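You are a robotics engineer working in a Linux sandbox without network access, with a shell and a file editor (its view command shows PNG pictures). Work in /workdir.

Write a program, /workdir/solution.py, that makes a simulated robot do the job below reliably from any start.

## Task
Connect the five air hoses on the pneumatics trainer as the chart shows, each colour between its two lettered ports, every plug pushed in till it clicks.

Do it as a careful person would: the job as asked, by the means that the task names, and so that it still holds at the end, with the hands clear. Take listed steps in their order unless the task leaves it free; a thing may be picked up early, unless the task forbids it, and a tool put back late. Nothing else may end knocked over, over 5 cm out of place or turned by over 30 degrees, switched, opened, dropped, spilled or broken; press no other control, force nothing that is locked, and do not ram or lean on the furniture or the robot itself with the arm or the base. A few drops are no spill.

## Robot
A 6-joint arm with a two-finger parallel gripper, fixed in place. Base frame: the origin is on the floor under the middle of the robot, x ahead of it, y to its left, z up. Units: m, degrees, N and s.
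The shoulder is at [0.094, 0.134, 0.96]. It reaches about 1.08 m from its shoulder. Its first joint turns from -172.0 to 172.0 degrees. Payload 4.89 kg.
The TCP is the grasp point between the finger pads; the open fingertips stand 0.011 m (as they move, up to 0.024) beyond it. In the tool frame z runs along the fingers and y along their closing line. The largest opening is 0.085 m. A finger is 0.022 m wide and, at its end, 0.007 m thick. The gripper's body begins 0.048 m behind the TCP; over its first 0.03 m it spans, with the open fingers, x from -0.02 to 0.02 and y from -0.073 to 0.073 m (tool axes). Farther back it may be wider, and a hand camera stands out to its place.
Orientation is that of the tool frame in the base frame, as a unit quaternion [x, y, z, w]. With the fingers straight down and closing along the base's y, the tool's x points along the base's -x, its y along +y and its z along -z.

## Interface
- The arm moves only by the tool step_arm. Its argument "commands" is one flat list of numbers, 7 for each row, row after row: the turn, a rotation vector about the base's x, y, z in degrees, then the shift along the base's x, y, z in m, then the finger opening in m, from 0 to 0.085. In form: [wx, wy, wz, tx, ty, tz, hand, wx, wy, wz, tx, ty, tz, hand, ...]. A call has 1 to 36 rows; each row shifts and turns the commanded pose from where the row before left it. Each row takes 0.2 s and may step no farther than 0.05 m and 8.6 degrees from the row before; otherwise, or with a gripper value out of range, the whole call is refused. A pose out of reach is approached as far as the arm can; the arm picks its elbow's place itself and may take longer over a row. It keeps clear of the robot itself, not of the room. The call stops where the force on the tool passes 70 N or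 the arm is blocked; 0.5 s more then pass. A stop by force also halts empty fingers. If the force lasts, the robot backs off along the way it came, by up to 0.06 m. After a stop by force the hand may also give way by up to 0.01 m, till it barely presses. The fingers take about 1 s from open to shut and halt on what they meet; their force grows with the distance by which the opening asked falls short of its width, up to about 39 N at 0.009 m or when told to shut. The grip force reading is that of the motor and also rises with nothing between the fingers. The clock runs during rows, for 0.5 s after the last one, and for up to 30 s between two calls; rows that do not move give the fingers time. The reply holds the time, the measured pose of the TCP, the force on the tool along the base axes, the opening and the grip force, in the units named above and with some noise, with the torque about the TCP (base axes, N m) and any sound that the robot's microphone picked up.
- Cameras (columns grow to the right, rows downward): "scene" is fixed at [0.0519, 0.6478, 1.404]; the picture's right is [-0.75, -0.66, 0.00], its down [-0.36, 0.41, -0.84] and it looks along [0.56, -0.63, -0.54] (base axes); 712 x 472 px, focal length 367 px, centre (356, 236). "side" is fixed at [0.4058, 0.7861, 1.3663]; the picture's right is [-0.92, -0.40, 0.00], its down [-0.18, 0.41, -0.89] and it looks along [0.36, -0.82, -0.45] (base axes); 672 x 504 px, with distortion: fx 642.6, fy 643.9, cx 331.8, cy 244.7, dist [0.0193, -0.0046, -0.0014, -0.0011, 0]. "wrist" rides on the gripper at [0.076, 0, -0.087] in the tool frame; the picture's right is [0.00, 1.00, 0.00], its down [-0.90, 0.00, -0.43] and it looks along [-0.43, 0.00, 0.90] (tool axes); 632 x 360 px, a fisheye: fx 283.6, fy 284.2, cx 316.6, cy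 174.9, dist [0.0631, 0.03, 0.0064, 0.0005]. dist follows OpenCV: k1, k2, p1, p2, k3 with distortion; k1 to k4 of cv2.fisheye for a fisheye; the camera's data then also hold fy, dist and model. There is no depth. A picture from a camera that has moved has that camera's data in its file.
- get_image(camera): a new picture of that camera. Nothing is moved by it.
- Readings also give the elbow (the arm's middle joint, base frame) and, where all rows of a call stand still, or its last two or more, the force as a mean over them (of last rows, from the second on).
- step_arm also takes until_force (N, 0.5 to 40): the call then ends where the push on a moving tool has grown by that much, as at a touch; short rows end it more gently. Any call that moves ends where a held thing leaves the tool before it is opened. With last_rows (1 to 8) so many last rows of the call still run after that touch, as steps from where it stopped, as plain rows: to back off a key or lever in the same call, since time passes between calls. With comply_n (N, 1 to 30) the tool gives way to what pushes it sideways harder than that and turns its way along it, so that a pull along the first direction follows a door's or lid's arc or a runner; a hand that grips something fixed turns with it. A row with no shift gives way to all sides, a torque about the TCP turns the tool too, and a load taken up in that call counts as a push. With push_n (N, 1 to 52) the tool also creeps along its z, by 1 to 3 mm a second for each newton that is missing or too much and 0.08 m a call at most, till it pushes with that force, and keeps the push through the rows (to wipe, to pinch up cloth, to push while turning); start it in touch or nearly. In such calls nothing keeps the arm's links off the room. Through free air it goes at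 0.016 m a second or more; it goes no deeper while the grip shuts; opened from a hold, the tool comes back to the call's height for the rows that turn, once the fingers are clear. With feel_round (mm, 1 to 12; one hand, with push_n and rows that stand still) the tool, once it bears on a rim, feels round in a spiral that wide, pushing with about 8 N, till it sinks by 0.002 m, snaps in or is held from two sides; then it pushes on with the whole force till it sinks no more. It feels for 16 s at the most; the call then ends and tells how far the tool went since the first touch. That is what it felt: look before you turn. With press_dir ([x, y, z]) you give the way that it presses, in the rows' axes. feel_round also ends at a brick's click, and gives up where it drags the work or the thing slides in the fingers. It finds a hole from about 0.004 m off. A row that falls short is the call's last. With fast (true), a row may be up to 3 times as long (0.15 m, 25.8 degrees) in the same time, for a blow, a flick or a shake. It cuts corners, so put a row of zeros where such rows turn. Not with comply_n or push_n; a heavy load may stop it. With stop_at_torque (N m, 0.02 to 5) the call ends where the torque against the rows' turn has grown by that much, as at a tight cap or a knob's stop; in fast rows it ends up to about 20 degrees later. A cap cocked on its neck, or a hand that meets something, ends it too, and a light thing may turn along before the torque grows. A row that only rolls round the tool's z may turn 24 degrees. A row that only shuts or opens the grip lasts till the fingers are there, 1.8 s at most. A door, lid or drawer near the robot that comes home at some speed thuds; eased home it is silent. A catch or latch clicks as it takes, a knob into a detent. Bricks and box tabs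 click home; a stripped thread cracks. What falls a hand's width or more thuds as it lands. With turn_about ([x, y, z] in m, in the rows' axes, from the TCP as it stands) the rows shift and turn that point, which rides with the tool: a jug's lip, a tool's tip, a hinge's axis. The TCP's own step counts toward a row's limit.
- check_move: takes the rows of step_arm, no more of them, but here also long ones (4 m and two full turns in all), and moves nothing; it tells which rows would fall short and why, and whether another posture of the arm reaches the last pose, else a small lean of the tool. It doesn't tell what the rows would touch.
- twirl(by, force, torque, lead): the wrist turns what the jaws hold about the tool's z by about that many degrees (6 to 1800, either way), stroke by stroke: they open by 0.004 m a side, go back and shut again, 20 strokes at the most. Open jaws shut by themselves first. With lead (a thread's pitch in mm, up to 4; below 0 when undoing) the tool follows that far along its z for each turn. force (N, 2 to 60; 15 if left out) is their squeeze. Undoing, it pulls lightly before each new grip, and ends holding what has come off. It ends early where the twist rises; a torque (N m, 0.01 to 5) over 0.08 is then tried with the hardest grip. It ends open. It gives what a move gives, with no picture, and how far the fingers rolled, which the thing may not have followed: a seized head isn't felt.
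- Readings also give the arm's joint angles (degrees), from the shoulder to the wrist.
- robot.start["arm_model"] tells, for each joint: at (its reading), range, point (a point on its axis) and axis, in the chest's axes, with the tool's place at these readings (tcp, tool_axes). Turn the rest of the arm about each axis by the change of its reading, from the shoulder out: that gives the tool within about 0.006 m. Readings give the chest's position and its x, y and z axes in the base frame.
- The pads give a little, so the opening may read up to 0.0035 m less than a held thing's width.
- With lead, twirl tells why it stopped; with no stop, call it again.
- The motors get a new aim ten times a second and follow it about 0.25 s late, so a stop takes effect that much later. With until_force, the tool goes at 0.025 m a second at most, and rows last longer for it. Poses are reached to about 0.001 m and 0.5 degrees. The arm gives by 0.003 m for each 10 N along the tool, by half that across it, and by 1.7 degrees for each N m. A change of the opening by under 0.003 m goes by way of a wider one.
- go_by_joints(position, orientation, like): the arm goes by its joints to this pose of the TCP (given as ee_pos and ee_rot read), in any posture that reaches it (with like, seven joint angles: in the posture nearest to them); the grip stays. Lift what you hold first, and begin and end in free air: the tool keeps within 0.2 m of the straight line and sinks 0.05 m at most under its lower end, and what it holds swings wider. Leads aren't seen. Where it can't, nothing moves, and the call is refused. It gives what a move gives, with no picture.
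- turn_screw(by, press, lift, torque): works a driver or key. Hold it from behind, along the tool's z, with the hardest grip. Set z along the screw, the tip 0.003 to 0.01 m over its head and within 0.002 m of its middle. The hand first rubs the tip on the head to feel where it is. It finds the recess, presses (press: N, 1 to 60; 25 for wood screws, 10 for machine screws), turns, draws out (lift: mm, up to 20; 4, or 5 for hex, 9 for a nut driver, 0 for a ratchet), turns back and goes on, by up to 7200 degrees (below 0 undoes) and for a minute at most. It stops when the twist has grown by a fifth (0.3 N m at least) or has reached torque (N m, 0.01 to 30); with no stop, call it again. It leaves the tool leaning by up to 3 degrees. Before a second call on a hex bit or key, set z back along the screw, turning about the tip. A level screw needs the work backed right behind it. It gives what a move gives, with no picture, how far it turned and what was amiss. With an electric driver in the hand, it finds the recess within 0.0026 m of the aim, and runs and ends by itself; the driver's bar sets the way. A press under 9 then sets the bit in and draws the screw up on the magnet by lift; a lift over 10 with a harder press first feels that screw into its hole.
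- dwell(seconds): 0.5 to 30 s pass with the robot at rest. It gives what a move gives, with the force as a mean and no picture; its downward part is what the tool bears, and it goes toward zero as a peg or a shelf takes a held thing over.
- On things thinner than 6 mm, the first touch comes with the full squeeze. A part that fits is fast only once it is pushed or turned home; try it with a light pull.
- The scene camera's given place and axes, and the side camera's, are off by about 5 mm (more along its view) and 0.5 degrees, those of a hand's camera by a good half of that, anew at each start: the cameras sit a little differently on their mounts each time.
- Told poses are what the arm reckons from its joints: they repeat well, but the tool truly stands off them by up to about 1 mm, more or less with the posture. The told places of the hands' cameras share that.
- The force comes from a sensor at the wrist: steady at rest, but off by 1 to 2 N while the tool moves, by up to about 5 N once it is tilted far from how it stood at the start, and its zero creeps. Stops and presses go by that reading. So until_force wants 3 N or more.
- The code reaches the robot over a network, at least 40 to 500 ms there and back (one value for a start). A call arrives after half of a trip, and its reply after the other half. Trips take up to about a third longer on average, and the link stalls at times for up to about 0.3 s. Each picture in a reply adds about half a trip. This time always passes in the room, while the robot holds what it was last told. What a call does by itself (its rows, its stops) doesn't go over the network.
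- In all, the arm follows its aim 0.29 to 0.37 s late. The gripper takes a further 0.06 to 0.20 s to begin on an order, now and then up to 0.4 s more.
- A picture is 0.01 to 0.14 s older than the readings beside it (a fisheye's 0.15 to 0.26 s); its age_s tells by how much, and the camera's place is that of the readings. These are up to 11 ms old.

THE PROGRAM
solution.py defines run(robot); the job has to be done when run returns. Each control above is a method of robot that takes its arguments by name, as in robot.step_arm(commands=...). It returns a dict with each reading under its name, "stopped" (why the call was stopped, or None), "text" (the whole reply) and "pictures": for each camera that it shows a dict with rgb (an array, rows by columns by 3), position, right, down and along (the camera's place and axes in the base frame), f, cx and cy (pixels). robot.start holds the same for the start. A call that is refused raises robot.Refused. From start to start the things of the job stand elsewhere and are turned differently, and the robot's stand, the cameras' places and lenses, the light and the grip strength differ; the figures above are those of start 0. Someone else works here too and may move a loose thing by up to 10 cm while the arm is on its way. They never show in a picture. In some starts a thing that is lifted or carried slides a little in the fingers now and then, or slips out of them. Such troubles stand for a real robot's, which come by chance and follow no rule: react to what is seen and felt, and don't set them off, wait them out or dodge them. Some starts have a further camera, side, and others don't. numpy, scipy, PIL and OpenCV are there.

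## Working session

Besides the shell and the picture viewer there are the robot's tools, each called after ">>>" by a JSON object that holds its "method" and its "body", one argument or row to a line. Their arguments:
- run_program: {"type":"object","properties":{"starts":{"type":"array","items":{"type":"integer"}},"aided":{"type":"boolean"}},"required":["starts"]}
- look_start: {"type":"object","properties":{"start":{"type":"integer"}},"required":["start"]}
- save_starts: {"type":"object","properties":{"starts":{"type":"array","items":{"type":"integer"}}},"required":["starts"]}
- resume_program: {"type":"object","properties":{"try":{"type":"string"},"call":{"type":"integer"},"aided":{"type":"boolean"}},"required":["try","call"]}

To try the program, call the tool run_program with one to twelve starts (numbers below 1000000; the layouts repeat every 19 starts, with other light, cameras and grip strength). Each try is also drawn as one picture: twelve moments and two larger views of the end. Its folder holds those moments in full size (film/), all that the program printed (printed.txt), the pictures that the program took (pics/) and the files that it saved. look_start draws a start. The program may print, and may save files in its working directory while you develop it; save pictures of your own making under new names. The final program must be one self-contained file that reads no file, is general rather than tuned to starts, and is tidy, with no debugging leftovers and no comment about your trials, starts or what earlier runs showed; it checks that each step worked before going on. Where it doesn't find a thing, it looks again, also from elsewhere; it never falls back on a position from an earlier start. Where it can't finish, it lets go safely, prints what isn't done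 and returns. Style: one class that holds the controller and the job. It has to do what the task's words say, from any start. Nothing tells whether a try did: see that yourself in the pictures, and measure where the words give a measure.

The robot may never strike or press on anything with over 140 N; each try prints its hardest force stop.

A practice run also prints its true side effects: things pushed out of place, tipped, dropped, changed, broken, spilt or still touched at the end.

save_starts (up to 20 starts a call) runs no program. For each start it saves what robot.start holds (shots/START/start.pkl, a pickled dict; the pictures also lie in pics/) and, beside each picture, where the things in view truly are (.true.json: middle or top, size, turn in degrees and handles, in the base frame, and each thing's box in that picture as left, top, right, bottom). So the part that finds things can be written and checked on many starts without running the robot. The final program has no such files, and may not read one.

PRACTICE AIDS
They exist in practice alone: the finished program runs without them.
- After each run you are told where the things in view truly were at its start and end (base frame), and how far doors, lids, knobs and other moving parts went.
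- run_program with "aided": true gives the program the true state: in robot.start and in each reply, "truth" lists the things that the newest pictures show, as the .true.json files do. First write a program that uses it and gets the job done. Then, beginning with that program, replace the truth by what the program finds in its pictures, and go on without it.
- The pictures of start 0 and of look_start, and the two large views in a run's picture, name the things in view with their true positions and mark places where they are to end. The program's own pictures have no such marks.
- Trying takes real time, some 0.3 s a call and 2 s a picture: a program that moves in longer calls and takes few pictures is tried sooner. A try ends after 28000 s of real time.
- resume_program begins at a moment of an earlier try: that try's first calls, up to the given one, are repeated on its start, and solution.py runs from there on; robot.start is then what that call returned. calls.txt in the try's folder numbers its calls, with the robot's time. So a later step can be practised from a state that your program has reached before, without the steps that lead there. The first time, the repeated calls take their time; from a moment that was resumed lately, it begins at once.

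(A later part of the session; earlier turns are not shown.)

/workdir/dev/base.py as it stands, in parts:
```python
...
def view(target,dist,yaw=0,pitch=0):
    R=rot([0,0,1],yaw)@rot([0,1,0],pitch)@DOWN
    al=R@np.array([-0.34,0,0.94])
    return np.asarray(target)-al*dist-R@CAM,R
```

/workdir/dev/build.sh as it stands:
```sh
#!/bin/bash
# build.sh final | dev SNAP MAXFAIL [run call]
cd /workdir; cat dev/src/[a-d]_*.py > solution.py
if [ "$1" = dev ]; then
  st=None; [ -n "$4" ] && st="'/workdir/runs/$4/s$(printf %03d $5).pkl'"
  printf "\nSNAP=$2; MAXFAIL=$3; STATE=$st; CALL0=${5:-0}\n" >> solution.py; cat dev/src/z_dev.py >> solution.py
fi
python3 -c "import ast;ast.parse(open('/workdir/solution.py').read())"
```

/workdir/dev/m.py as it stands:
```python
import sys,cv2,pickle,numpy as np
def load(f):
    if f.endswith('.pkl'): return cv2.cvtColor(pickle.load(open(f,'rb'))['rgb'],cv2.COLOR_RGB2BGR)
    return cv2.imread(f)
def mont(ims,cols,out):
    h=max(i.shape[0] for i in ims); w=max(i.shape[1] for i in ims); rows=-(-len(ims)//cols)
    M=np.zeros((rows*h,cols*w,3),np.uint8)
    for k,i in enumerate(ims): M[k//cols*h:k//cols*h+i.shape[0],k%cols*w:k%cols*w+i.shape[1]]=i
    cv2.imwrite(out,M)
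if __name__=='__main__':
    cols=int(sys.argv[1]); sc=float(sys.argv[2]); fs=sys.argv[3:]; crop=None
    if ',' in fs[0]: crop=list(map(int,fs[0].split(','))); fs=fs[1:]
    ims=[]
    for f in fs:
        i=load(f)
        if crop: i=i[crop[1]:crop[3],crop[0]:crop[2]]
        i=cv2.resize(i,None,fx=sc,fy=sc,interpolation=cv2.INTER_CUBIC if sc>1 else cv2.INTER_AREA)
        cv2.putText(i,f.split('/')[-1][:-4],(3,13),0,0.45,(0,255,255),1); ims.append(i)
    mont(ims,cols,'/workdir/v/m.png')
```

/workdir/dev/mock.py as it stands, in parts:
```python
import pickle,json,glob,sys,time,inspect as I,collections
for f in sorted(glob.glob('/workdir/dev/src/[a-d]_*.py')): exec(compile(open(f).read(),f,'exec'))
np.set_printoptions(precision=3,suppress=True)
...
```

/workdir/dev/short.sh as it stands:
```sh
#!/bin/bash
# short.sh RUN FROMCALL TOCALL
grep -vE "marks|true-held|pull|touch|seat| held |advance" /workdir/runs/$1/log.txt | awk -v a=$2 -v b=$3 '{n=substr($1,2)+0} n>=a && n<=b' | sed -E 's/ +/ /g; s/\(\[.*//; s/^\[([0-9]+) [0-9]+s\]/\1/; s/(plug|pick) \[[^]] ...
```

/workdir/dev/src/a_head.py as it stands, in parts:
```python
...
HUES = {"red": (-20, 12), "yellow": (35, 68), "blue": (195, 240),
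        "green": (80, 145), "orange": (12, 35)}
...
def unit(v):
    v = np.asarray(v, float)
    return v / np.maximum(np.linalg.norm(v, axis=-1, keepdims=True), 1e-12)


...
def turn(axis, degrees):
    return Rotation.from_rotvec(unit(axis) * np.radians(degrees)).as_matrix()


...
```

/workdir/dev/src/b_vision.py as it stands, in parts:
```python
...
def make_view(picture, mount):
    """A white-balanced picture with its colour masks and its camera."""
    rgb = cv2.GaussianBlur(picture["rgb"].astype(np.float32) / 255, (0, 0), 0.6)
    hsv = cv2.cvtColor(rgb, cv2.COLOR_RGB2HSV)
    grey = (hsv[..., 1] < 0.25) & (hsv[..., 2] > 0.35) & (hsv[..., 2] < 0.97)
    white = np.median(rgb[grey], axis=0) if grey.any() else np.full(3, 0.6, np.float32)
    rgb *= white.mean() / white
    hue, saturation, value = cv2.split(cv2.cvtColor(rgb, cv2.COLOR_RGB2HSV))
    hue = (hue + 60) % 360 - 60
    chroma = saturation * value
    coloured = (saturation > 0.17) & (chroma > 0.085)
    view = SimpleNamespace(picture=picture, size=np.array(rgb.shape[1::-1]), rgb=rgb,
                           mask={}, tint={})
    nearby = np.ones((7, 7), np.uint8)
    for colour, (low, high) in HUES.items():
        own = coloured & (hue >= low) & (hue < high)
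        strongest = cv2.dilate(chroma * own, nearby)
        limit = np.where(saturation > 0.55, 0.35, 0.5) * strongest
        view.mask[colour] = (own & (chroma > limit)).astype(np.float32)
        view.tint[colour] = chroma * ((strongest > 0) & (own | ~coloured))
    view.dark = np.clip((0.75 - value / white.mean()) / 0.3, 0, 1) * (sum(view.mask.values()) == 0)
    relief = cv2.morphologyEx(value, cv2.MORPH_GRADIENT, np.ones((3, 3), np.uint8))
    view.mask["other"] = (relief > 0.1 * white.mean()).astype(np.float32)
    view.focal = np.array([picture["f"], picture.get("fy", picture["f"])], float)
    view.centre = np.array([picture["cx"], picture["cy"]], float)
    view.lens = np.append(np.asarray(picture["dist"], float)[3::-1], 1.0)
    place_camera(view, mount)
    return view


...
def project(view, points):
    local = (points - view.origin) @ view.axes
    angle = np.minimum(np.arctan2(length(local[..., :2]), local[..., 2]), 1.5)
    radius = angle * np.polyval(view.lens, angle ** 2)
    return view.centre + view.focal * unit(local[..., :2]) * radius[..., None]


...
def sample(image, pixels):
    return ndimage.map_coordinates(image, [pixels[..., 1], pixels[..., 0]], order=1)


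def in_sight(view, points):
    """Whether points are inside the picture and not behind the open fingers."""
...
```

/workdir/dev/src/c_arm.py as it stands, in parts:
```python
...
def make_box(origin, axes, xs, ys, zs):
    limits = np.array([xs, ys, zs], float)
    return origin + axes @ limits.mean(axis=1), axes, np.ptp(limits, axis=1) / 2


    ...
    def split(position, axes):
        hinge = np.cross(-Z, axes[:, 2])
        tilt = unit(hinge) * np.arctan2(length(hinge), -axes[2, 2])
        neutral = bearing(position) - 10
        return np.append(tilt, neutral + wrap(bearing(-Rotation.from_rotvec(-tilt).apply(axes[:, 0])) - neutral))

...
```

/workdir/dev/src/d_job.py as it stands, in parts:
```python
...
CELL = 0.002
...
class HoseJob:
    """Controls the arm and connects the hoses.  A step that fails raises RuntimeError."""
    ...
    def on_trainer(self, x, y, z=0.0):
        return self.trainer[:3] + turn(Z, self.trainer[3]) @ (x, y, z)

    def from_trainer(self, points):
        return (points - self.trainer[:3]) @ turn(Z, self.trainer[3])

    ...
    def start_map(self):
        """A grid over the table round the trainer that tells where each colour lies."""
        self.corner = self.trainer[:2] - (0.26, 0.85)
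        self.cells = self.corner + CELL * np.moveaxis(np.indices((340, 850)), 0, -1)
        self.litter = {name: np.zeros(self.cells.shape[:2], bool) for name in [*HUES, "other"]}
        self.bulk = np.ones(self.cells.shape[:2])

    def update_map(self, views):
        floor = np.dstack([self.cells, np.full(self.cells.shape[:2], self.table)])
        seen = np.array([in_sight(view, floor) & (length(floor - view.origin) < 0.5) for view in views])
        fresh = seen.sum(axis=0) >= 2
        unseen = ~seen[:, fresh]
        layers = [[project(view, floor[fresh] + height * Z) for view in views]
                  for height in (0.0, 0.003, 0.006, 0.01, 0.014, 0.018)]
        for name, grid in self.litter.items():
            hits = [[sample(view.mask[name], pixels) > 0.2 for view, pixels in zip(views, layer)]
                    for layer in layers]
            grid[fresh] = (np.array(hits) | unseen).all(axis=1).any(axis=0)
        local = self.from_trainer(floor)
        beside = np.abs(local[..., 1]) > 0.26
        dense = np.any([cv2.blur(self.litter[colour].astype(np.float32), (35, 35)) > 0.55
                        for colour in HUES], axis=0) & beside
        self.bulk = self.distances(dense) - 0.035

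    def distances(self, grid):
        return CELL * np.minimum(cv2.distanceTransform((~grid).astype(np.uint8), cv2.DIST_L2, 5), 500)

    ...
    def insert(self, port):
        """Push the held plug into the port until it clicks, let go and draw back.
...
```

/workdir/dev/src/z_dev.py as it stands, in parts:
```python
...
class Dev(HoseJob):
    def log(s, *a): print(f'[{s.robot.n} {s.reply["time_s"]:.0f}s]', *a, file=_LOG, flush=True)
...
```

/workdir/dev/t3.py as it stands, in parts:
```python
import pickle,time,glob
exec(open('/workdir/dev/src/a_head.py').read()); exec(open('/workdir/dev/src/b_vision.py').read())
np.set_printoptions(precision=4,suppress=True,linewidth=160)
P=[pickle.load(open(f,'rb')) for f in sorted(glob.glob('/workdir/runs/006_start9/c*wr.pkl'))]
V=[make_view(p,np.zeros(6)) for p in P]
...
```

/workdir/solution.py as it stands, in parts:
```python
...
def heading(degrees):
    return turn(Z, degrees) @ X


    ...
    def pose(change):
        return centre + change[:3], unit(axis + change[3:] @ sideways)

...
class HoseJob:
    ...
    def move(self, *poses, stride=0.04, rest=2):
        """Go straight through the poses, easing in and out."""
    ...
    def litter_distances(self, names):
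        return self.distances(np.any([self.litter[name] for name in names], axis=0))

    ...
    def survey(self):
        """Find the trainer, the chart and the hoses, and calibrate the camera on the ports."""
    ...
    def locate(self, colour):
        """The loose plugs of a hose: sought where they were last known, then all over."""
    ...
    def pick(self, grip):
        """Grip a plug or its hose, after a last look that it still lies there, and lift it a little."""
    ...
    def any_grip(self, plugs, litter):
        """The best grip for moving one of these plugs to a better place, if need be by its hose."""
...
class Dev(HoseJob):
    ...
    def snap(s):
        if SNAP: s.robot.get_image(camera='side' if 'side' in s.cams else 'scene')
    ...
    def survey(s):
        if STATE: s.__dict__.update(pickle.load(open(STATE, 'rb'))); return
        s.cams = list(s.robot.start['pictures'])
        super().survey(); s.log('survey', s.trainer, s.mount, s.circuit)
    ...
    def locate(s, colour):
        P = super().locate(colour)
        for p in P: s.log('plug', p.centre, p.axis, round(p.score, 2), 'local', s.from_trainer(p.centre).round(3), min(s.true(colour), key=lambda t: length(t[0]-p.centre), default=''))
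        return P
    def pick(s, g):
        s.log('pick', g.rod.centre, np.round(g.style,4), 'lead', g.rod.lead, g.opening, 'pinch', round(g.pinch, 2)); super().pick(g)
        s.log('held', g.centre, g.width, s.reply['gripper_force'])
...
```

View /workdir/v/m.png

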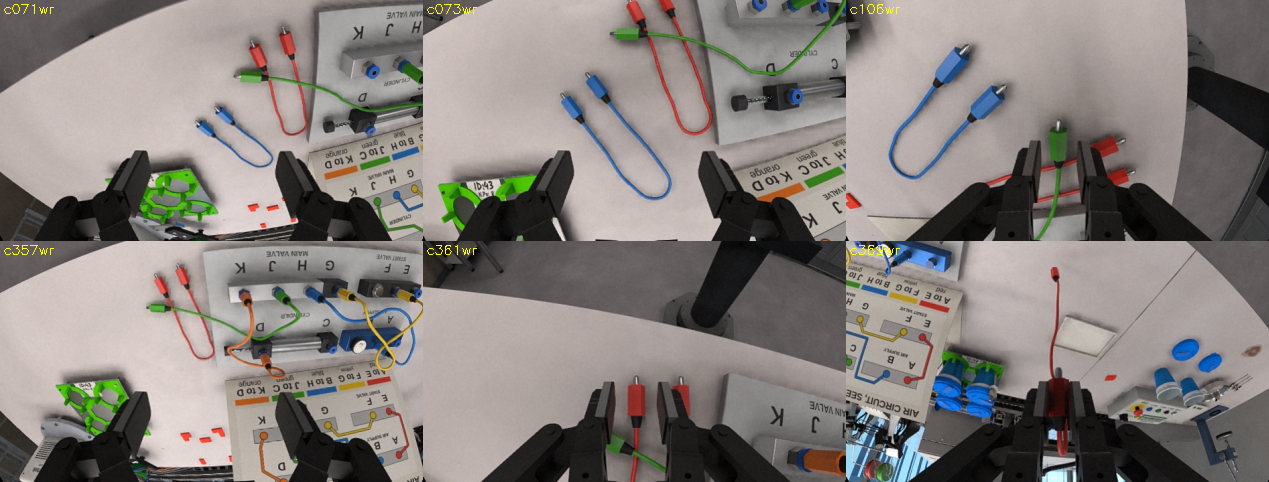

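```bash
cd /workdir && cat > dev/top.py <<'E'
import pickle,glob,sys,re,os
for f in sorted(glob.glob('/workdir/dev/src/[a-d]_*.py')): exec(compile(open(f).read(),f,'exec'))
sys.path.insert(0,'/workdir/dev'); from m import mont
np.set_printoptions(precision=3,suppress=True,linewidth=200)
class R:
    class Refused(Exception): pass
def load(run,lo=0,hi=None):
    L=open(run+'/log.txt').readline(); b=re.findall(r'\[([^]]*)\]',L); n=int(b[0].split()[0])
    r=R(); k=int(run.split('start')[1]); r.start=pickle.load(open(f'/workdir/shots/{k if os.path.exists(f"/workdir/shots/{k}") else k%19}/start.pkl','rb')); j=HoseJob(r); j.log=lambda *a:None
    j.trainer=np.array(b[1].split(),float); j.mount=np.array(b[2].split(),float); j.table=j.trainer[2]; j.circuit=eval(L[L.index('{'):]); j.start_map()
    ax=turn(Z,j.trainer[3]); j.chart=[make_box(j.on_trainer(0.135,0,0),ax@turn(Y,30),(-0.006,0.02),(-0.218,0.218),(0,0.325))]
    V=[make_view(pickle.load(open(f,'rb')),j.mount) for f in sorted(glob.glob(run+'/c*wr.pkl')) if lo<=int(f[-9:-6])<=(hi or n)]
    return j,V
def mosaic(j,V,s=0.003):
    xs=np.arange(0.33,-0.27,-s); ys=np.arange(0.75,-0.65,-s); G=np.stack(np.meshgrid(xs,ys,indexing='ij'),-1); G=np.dstack([G,np.zeros(G.shape[:2])])@turn(Z,j.trainer[3]).T+j.trainer[:3]
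    im=np.zeros(G.shape); best=np.full(G.shape[:2],-1.)
    for v in V:
        q=in_sight(v,G)*unit(v.origin-G)[...,2]; px=project(v,G); c=np.dstack([sample(v.rgb[...,k],px) for k in (2,1,0)]); m=(q>best)&(q>0); im[m]=c[m]; best[m]=q[m]
    return np.ascontiguousarray((np.clip(im,0,1)*255).astype(np.uint8)), lambda p:(int((0.75-j.from_trainer(p)[1])/s),int((0.33-j.from_trainer(p)[0])/s))
if __name__=='__main__':
    ims=[]
    for run in sys.argv[1:]:
        j,V=load(run); im,px=mosaic(j,V,0.0033); cv2.putText(im,run.split('start')[1],(3,15),0,.5,(0,255,255),1); ims.append(im)
    mont(ims,3,'/workdir/v/m.png')
E
python3 dev/top.py runs/015_* runs/014_start{1,4,17}
```

```text
(no output)
```

View /workdir/v/m.png

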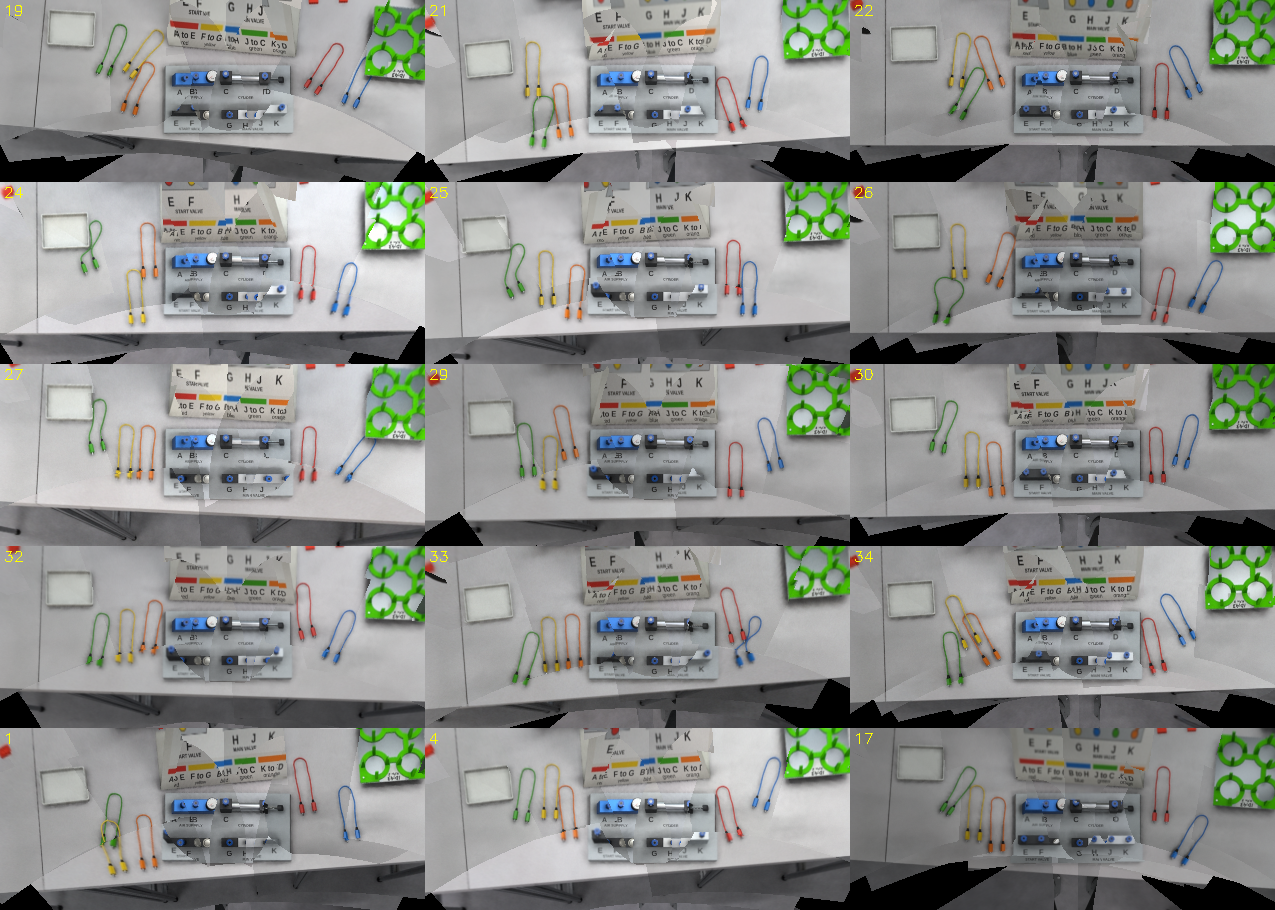

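```bash
cd /workdir && echo 30; awk '{n=substr($1,2)+0} n>=160 && n<=182' runs/015_start30/log.txt | sed -E 's/ +/ /g' | cut -c1-140; dev/short.sh 015_start30 182 232; dev/short.sh 015_start30 318 350; echo 32; dev/short.sh 015_start32 260 275;  dev/short.sh 015_start32 328 420; echo 33;  dev/short.sh 015_start33 124 140; echo 22;  awk '{n=substr($1,2)+0} n>=225 && n<=285' runs/015_start22/log.txt | sed -E 's/ +/ /g' | cut -c1-110
```

```text
30
[163 338s] inserted B
[164 338s] === advance blue JCB real 389
[168 344s] plug [0.7339 0.2617 0.8601] [-0.1966 0.9389 -0.2827] 1.06 local [0.027 0.33 0.009] ([0.734, 0.26, 0.86], 74)
[168 344s] pick [0.7339 0.2617 0.8601] [40. 1. 0. 0.0055 0.0055] lead 0.0 0.03 pinch 0.24
[174 357s] held [-0.0026 0. 0.0238] 0.0156 43.8
[181 373s] true-held [ 0. -0.4 0.1] 9
[181 373s] marks [-12. -10. -14.6]
[181 373s] !!! FAIL the plug has slid in the fingers
[182 373s] rest [-0.075 0.31 0.0065] [-0.8916 0.4528 0. ]
182 rest [-0.075 0.31 0.006] [-0.891 0.452 0. ]
193 plug [-0.401 0.900 -0.164] 1.08 local [-0.073 0.303 0.01 ] 
193 pick [ 0. 1. 0. -0.008 0.005] lead 0.0 0.021 pinch 0.01
199 rest [-0.075 0.31 0.006] [-0.545 0.838 0. ]
208 plug [-0.490 0.851 -0.184 ] 1.08 local [-0.068 0.299 0.01 ] 
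208 pick [-30. 1. 0. -0.008 0.005] lead 0.0 0.021 pinch 0.0
214 rest [-0.075 0.31 0.006] [-0.891 0.452 0. ]
223 plug [-0.461 0.870 -0.170] 1.07 local [-0.063 0.299 0.008] 
223 pick [30. 1. 0. 0.005 0.005] lead 0.0 0.025 pinch 0.01
321 plug [-1. 0.000 -0. ] 1.09 local [-0.057 0.338 0.006] 
321 plug [-1. 0.000 0. ] 1.08 local [-0.058 0.368 0.006] 
321 pick [30. 1. 0. 0.014 0.005] lead 0.0 0.03 pinch 0.0
327 !!! FAIL the fingers did not close on it alone
336 plug [-0.992 0.122 -0. ] 0.9 local [-0.065 0.358 0.006] 
336 pick [45. 1. 0. 0.005 0.005] lead 0.0 0.03 pinch 0.0
339 !!! FAIL the fingers met something beside the plug
347 plug [-0.992 0.124 0. ] 0.88 local [-0.065 0.358 0.006] 
347 plug [-0.999 0.023 0. ] 0.8 local [-0.06 0.375 0.006] 
347 pick [0. 1. 0. 0. 0.005] lead 0.037 0.02 pinch 0.0
32
262 plug [-0.640 -0.759 -0.109] 1.09 local [ 0.024 -0.275 0.01 ] 
264 pick [0. 1. 0. 0. 0.005] lead 0.065 0.02 pinch 0.0
267 !!! FAIL the fingers met something beside the plug
273 plug [-0.664 -0.743 -0.081] 1.08 local [ 0.025 -0.275 0.008] 
275 pick [25. 1. 0. 0. 0.005] lead 0.065 0.02 pinch 0.0
333 plug [-0.845 0.533 -0. ] 1.0 local [-0.073 0.392 0.006] 
333 plug [-0.504 0.856 -0.111 ] 0.99 local [-0.065 0.41 0.009] 
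333 pick [0. 1. 0. 0. 0.004] lead 0.051 0.02 pinch 0.0
336 !!! FAIL the fingers met something beside the plug
344 plug [-0.444 0.890 -0.101] 1.03 local [-0.063 0.411 0.008] 
344 plug [-0.842 0.539 -0. ] 1.0 local [-0.072 0.392 0.006] 
344 pick [0. 1. 0. 0. 0.005] lead 0.037 0.02 pinch 0.0
347 !!! FAIL the fingers met something beside the plug
355 plug [-0.453 0.884 -0.113] 1.04 local [-0.062 0.411 0.007] 
355 plug [-0.845 0.534 -0. ] 1.03 local [-0.073 0.393 0.006] 
355 pick [0. 1. 0. 0. 0.005] lead 0.051 0.02 pinch 0.0
360 rest [-0.015 0.41 0.006] [-0.174 0.984 0. ]
371 plug [-0.488 0.872 -0. ] 1.01 local [-0.032 0.411 0.006] 
371 plug [ 0.048 0.987 -0.149] 0.99 local [-0.011 0.415 0.008] 
371 pick [0. 1. 0. 0. 0.005] lead 0.037 0.02 pinch 0.0
376 rest [-0.075 0.39 0.006] [-0.514 0.857 0. ]
385 plug [-0.127 0.982 -0.136] 1.02 local [-0.063 0.398 0.008] 
385 plug [-0.681 0.732 -0. ] 1.02 local [-0.083 0.391 0.006] 
387 pick [0. 1. 0. 0. 0.005] lead 0.037 0.02 pinch 0.0
392 rest [-0.015 0.41 0.006] [0.044 0.999 0. ]
401 plug [ 0.175 0.984 -0. ] 1.08 local [-0.017 0.411 0.006] 
401 pick [45. 1. 0. 0.005 0.005] lead 0.0 0.03 pinch 0.0
408 tail F [-0.009 0.321 0.006]
33
127 plug [-0.741 0.649 0.168] 1.06 local [0.019 0.274 0.008] 
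127 pick [35. 1. 0. 0.005 0.005] lead 0.0 0.021 pinch 0.09
132 !!! FAIL the fingers did not close on it alone
139 plug [-0.865 0.500 0. ] 1.07 local [0.052 0.253 0.006] 
139 pick [30. 1. 0. 0.005 0.005] lead 0.0 0.03 pinch 0.07
22
[231 497s] held [-0.0008 -0. 0.0236] 0.0148 33.9
[231 497s] tail F [-0.0094 0.3219 0.0065]
[240 519s] true-held [-0.5 -0.4 0.2] 1
[240 519s] marks [-1.4 -2.2 -2. ]
[243 524s] > ['the tool went since the first touch: [-0.0017, -0.0021, -0.0049]'] [-11.6, 8.4, 7.2]
[243 541s] touch 0.0025 pushed [-0.0014 -0.0014 -0.0084] [-11.6, 8.4, 7.2]
[246 544s] pull 4.2 0.0083
[253 556s] true-held [ 1.1 0.1 -0.8] 18
[253 556s] marks [-0.1 0.6 0.2]
[256 560s] > ['the tool went since the first touch: [0.0032, 0.0013, -0.008]', 'stopped in row 10: it sank and
[256 565s] touch 0.0016 pushed [ 0.0033 0.0016 -0.0085] [1.4, 0.1, 1.8]
[258 567s] pull -0.2 0.0054
[265 580s] true-held [ 1.8 -0.2 -0.3] 19
[265 580s] marks [-0.3 0.3 -0.1]
[268 585s] > ['the tool went since the first touch: [0.0033, 0.0013, -0.0078]', 'stopped in row 10: it sank an
[268 590s] touch 0.0017 pushed [ 0.0034 0.0014 -0.0086] [1.0, -0.2, 3.2]
[270 592s] pull -0.4 0.0056
[277 604s] true-held [ 2. 0.7 -0.2] 19
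[277 604s] marks [-0.1 0.6 0.2]
[280 609s] > ['the tool went since the first touch: [0.0036, 0.0004, -0.0075]', 'stopped in row 10: it sank an
[280 614s] touch 0.0019 pushed [ 0.0037 0.0008 -0.0087] [2.6, -0.6, 2.3]
[283 617s] pull -0.3 0.0047
[284 620s] !!! FAIL the plug did not click into port F
[285 620s] rest [-0.06 0.29 0.0065] [-0.9636 -0.2675 0. ]
```

```bash
cd /workdir && python3 - <<'E'
import re,glob,numpy as np
np.set_printoptions(precision=1,suppress=True,linewidth=220)
v=lambda s:np.array(s.replace(',',' ').split(),float)
A=[]
for f in sorted(glob.glob('/workdir/runs/01[45]*/log.txt')):
    row=[];feel=None
    for l in open(f):
        b=re.findall(r'\[([^][]*)\]',l)
        if 'true-held' in l: th=v(b[1]); tilt=float(l.split()[-1])
        if 'marks' in l: mk=np.median(v(b[1])); mks=v(b[1])
        if 'first touch' in l: feel=v(b[1])*1000
        if '] touch' in l:
            t=float(l.split()[3])*1000; p=v(b[1])*1000; F=v(b[2]); row.append(f"{t:.1f}/{t-mk:.1f}"+(f"(f{np.hypot(*feel[:2]):.1f},{np.hypot(*F[:2]):.0f}N,{-p[2]:.0f})" if feel is not None else '')); feel=None; A.append([*th,tilt,*mks])
    print(f.split('start')[1][:2],' '.join(row))
A=np.array(A); print(A.mean(0),A.std(0))
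E
```

```text
1/ 3.6/3.9 3.7/4.1 2.7/3.6(f2.4,11N,9) 2.8/3.3(f2.6,1N,11) 3.4/4.8 3.2/3.7 4.0/4.2 2.9/3.2(f2.7,3N,12) 3.3/3.4 3.6/4.2
12 0.1/0.3(f1.1,1N,8) -0.0/1.2(f3.4,2N,10) 3.2/3.2 1.5/1.0(f4.7,4N,8) 1.9/1.3(f1.5,1N,9) 1.9/1.8(f3.2,2N,10) 1.9/1.8(f1.6,2N,10) 3.1/2.7 3.3/3.5 2.4/3.5(f1.6,2N,9) 1.6/3.4(f2.1,2N,8) 2.8/2.7(f0.9,1N,9) 0.8/1.0(f1.0,2N,10) 3.6/3.4
17 4.3/4.8 4.1/4.8 4.0/4.7 3.4/4.7 4.1/4.9 3.6/3.9 4.4/5.0 4.1/4.3 4.2/4.9 4.0/4.5
4/ 3.7/4.1 3.0/3.3(f1.1,13N,10) 4.5/4.3 3.4/3.8 4.3/4.8 4.8/4.4 4.6/4.6 1.5/1.2(f1.1,1N,10) 4.4/4.0 2.1/2.3(f1.5,2N,11)
19 1.2/1.4(f1.7,2N,10) 4.0/4.9 3.4/5.2 3.3/4.5 5.3/5.3 4.6/5.6 4.4/3.5 5.7/5.6 3.9/5.0 4.5/4.6
21 3.5/4.3 2.1/2.2(f0.0,4N,10) 2.2/2.3(f2.2,4N,10) 3.1/4.1 3.3/3.9 2.3/3.0(f1.0,4N,10) 3.6/4.7 3.1/3.6 4.2/5.2
22 3.1/3.8 3.2/3.0 3.5/4.1 4.0/4.9 3.0/4.0(f0.4,1N,9) 1.4/2.0(f1.1,1N,10) 2.5/4.5(f2.7,14N,8) 1.6/1.4(f3.5,1N,8) 1.7/1.8(f3.5,1N,9) 1.9/1.7(f3.6,3N,9) 3.6/3.0 2.2/3.6(f1.2,2N,9) 3.6/4.4 2.7/3.9(f0.6,1N,10)
24 2.6/2.8(f1.3,1N,12) 0.1/0.8(f3.1,1N,12) 1.9/1.9(f1.9,0N,12) 2.3/2.1(f0.9,1N,12) 3.1/3.0 2.8/3.3(f1.1,1N,10) 3.0/3.0(f1.6,2N,13) 3.3/3.2 2.0/2.4(f2.2,0N,10) 2.9/2.9(f0.6,1N,10)
25 1.2/1.0(f2.3,2N,10) 2.0/3.5(f1.9,3N,10) 3.7/4.3 3.1/4.5 3.1/3.7 4.4/4.9 3.5/4.5 3.4/3.6 -0.4/1.2(f2.3,2N,8) 3.2/4.2
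26 5.1/5.2 5.3/5.8 4.8/4.5 5.6/6.0 5.2/5.1 6.1/6.0 4.2/5.9 5.6/5.1 5.8/5.5 4.7/4.7
27 3.0/3.2(f1.4,3N,10) 2.7/3.5(f2.0,2N,11) 3.6/4.1 0.8/1.1(f3.8,3N,11) 3.9/3.6 3.7/4.0 1.0/2.4(f1.0,5N,9) 1.2/2.0(f2.1,4N,10) 3.6/4.0 -0.2/0.7(f0.4,4N,9)
29 3.9/4.4 1.1/-1.1(f0.9,2N,10) 2.5/5.0(f0.7,3N,10) 2.0/3.0(f2.7,3N,10) 3.9/4.8 3.3/3.6 2.1/4.1(f2.7,11N,7) 0.3/0.9(f3.4,3N,8) 2.8/4.1(f3.3,5N,9) 3.7/4.2 3.0/3.8
30 3.6/3.4 4.1/4.6 3.0/4.4(f0.8,2N,10) 2.1/4.1(f1.1,2N,9) 1.2/1.9(f0.5,2N,10) 0.6/0.9(f1.1,2N,10) 3.3/3.1 3.8/3.6 1.3/1.5(f1.8,2N,11) 4.3/4.2
32 3.4/3.9 3.4/4.0 3.9/3.9 3.6/4.2 -1.4/0.5(f0.8,1N,8) 0.4/0.8(f2.4,2N,11) 1.9/2.3(f1.0,2N,11) 2.9/3.5(f0.3,1N,11) 0.2/1.2(f1.0,1N,9) 2.0/3.4(f0.4,2N,10)
33 3.9/4.2 3.8/4.3 3.4/3.5 2.3/3.6(f0.5,3N,9) 3.7/3.6 4.0/4.1 3.5/3.5 0.9/1.9(f1.0,2N,10) 3.6/3.7 2.7/3.9(f1.2,12N,10)
34 2.9/3.7(f2.1,2N,11) 3.6/4.1 2.4/3.3(f1.6,3N,9) 2.6/3.2(f1.4,3N,12) 2.4/3.2(f1.6,3N,9) 3.1/3.7 3.3/3.0 3.2/3.7 3.6/3.8 2.1/3.0(f1.6,3N,10)
[-0.1 -0.1  0.5  2.  -0.4 -0.6 -0.4] [0.9 0.5 0.8 3.2 0.6 0.7 0.7]
```

```bash
cd /workdir && dev/build.sh dev 1 8 015_start19 104 && cat >> solution.py <<'E'

def experiment(s):
    s.survey()
    plugs = s.locate('blue')
    plug = max(plugs, key=lambda p: p.centre[1])
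    litter = s.litter_distances(['red'])
    s.pick(s.any_grip([plug], litter))
    hook = np.array([0.87, -0.5, s.table])
    a = s.pose
    end = hook + 0.40 * heading(135) + 0.08 * Z
    s.snap()
    for k in range(1, 9):
        s.move((a[0] + (end - a[0]) * k / 8, a[1]), stride=0.008, rest=3)
        s.log('F', s.reply['wrist_force'], s.reply.get('mean force'), s.pose[0]); s.snap()
Dev.connect_all = experiment
Dev.set_down_here = lambda s: None
E
```

```text
(no output)
```

>>> {"method": "resume_program", "body": {
  "try": "015_start19",
  "call": 104,
  "aided": true
}}

```text
start 19: the program ran to its end; ended at 274 s after 28 calls; force stops 0; side effects: air blue hose b is still touched; picture: runs/016_start19/film.png
truly, at the start (base frame, m): red air hose middle [0.888, -0.385, 0.853]; red hose plug middle [0.813, -0.322, 0.856], turned -16.0 degrees; red hose plug middle [0.794, -0.357, 0.856], turned 130.0 degrees; yellow air hose middle [0.883, 0.214, 0.853]; yellow hose plug middle [0.812, 0.278, 0.856], turned 147.0 degrees; yellow hose plug middle [0.792, 0.254, 0.856], turned 133.0 degrees; blue air hose middle [0.857, -0.501, 0.853]; blue hose plug middle [0.773, -0.449, 0.856], turned 123.0 degrees; blue hose plug middle [0.761, -0.487, 0.856], turned 176.0 degrees; green air hose middle [0.888, 0.321, 0.853]; green hose plug middle [0.799, 0.368, 0.856], turned 165.0 degrees; green hose plug middle [0.794, 0.331, 0.856], turned 101.0 degrees; orange air hose middle [0.772, 0.226, 0.853]; orange hose plug middle [0.684, 0.276, 0.856], turned 131.0 degrees; orange hose plug middle [0.676, 0.236, 0.856], turned 173.0 degrees; pneumatics trainer middle [0.735, -0.063, 0.879], turned -85.0 degrees
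truly, at the end (base frame, m): red air hose middle [0.888, -0.382, 0.853]; red hose plug middle [0.813, -0.322, 0.856], turned -29.0 degrees; red hose plug middle [0.803, -0.337, 0.856], turned 70.0 degrees; yellow air hose middle [0.883, 0.214, 0.853]; yellow hose plug middle [0.812, 0.278, 0.856], turned 147.0 degrees; yellow hose plug middle [0.792, 0.254, 0.856], turned 133.0 degrees; blue air hose middle [0.717, -0.298, 0.875]; blue hose plug middle [0.585, -0.216, 0.913], turned -113.0 degrees; blue hose plug middle [0.79, -0.44, 0.857], turned -157.0 degrees; green air hose middle [0.784, -0.13, 0.957]; green hose plug middle [0.7, -0.172, 0.922], turned -26.0 degrees; green hose plug middle [0.795, -0.053, 0.921], turned 35.0 degrees; orange air hose middle [0.772, 0.226, 0.853]; orange hose plug middle [0.684, 0.276, 0.856], turned 131.0 degrees; orange hose plug middle [0.676, 0.236, 0.856], turned 173.0 degrees; pneumatics trainer middle [0.735, -0.063, 0.879], turned -85.0 degrees
Not done: no plug in A, B, D, E, F, G, H, K
filled 2 fails 0 real 50
```

```bash
cd /workdir/runs/016_start19 && grep "] F" log.txt | cut -c1-100; python3 ../../dev/m.py 3 2 300,30,510,170 c*si.pkl
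```

```text
[117 250s] F [-0.4, -1.0, 0.7] [-0.15, -1.09, 0.73] [ 0.7515 -0.4211  0.9081]
[119 254s] F [0.8, -1.1, 0.4] [0.71, -1.2, 0.38] [ 0.7281 -0.3924  0.9117]
[121 257s] F [0.1, -0.9, 0.7] [0.02, -0.84, 0.39] [ 0.7049 -0.3629  0.9149]
[123 260s] F [-0.1, -1.7, 0.7] [0.22, -1.6, 0.3] [ 0.6822 -0.3339  0.9179]
[125 264s] F [0.1, -0.1, 0.5] [0.0, -0.1, 0.31] [ 0.6572 -0.3046  0.9213]
[127 267s] F [0.0, -1.2, 0.5] [-0.04, -0.71, 0.38] [ 0.6341 -0.2753  0.9241]
[129 271s] F [0.5, -0.2, 1.1] [0.75, -0.39, 0.81] [ 0.611  -0.2467  0.9273]
[131 274s] F [-0.4, -1.5, 0.4] [-0.31, -1.33, 0.31] [ 0.5872 -0.2167  0.9308]
```

View /workdir/v/m.png

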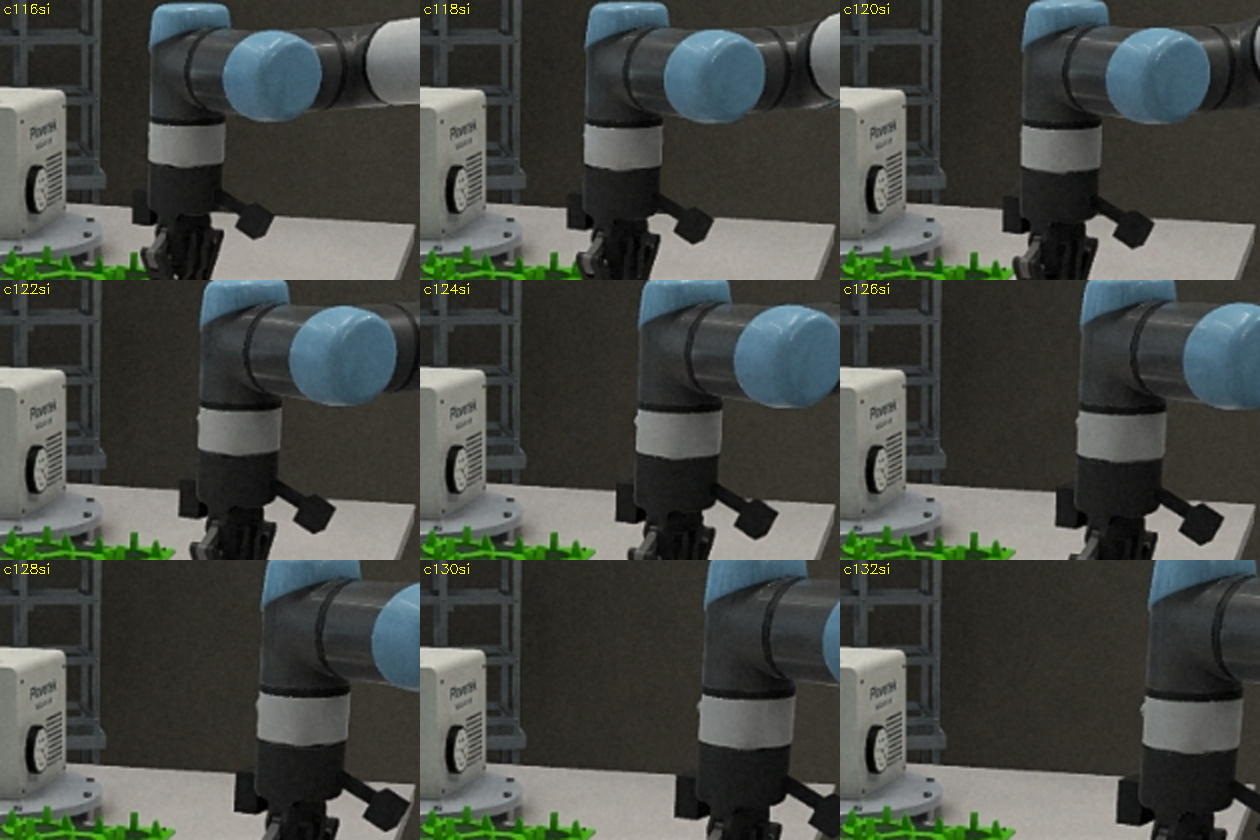

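```bash
cd /workdir/runs/016_start19 && python3 ../../dev/m.py 4 1.6 265,145,465,245 c1{16,20,22,24,26,28,30,32}si.pkl
```

```text
(no output)
```

View /workdir/v/m.png

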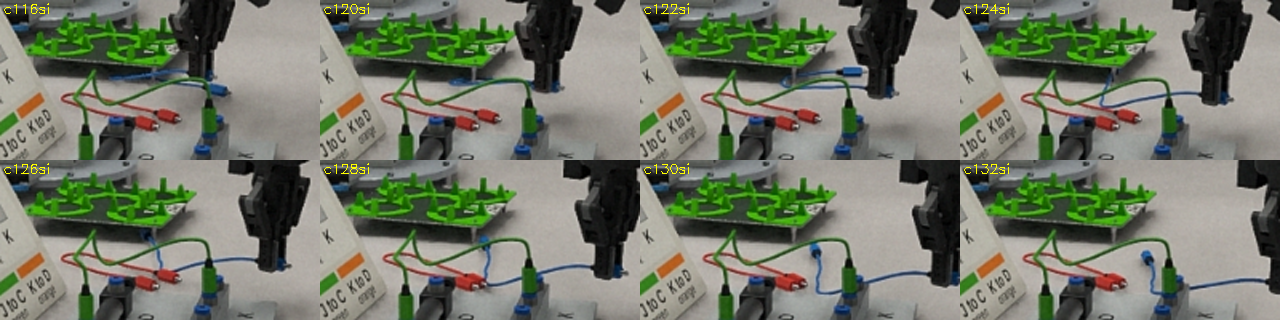

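```bash
cd /workdir && cp -r dev/src dev/src_015 && python3 - <<'E'
import re
p='dev/src/d_job.py'; s=open(p).read()
s=s.replace('''        self.litter = {name: np.zeros(self.cells.shape[:2], bool) for name in [*HUES, "other"]}
''','''        self.litter = {name: np.full(self.cells.shape[:2], name == "other") for name in [*HUES, "other"]}
''')
old=s[s.index('        local = self.from_trainer(floor)\n'):s.index('    def distances(self, grid):')]
s=s.replace(old,'''        beside = np.abs(self.from_trainer(floor)[..., 1]) > 0.26
        large = np.zeros_like(beside)
        for colour in HUES:
            patches, _ = ndimage.label(ndimage.binary_opening(self.litter[colour] & beside, iterations=3))
            large |= (patches > 0) & (np.bincount(patches.ravel())[patches] * CELL ** 2 > 0.005)
        self.bulk = self.distances(ndimage.binary_fill_holes(large)) - 0.01

''')
open(p,'w').write(s)
p='dev/src/b_vision.py'; s=open(p).read()
s=s.replace('(relief > 0.1 * white.mean()).astype','((relief > 0.1 * white.mean()) | (view.dark > 0.7)).astype')
open(p,'w').write(s)
E
cat > dev/t1.py <<'E'
exec(open('/workdir/dev/top.py').read().split("if __name__")[0])
ims=[]
for run in sys.argv[1:]:
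    j,V=load(run); j.update_map(V[-4:-2]); j.update_map(V[-2:])
    im=np.full(j.bulk.shape+(3,),255,np.uint8); im[j.litter['other']]=170; im[j.bulk<0]=(200,150,255)
    for c,col in dict(red=(0,0,255),yellow=(0,200,220),blue=(255,0,0),green=(0,170,0),orange=(0,120,255)).items(): im[j.litter[c]]=col
    near=j.litter['blue']&(j.cells[...,1]<j.trainer[1]-0.26)&(j.cells[...,0]<j.trainer[0]+0.25); print(run[-2:],round(j.bulk[near].min(),3),end='; ')
    im=cv2.resize(np.ascontiguousarray(im[::-1,::-1]),None,fx=.5,fy=.5,interpolation=cv2.INTER_AREA); cv2.putText(im,run.split('start')[1],(3,15),0,.5,(0,0,0),1); ims.append(im)
mont(ims,3,'/workdir/v/m.png')
E
python3 dev/t1.py runs/015_* runs/014_start{1,4,17}
```

```text
19 0.007; 21 0.99; 22 0.99; 24 0.113; 25 0.199; 26 0.99; 27 -0.01; 29 0.99; 30 0.99; 32 0.067; 33 0.99; 34 0.99; t1 0.99; t4 0.99; 17 0.99; 
```

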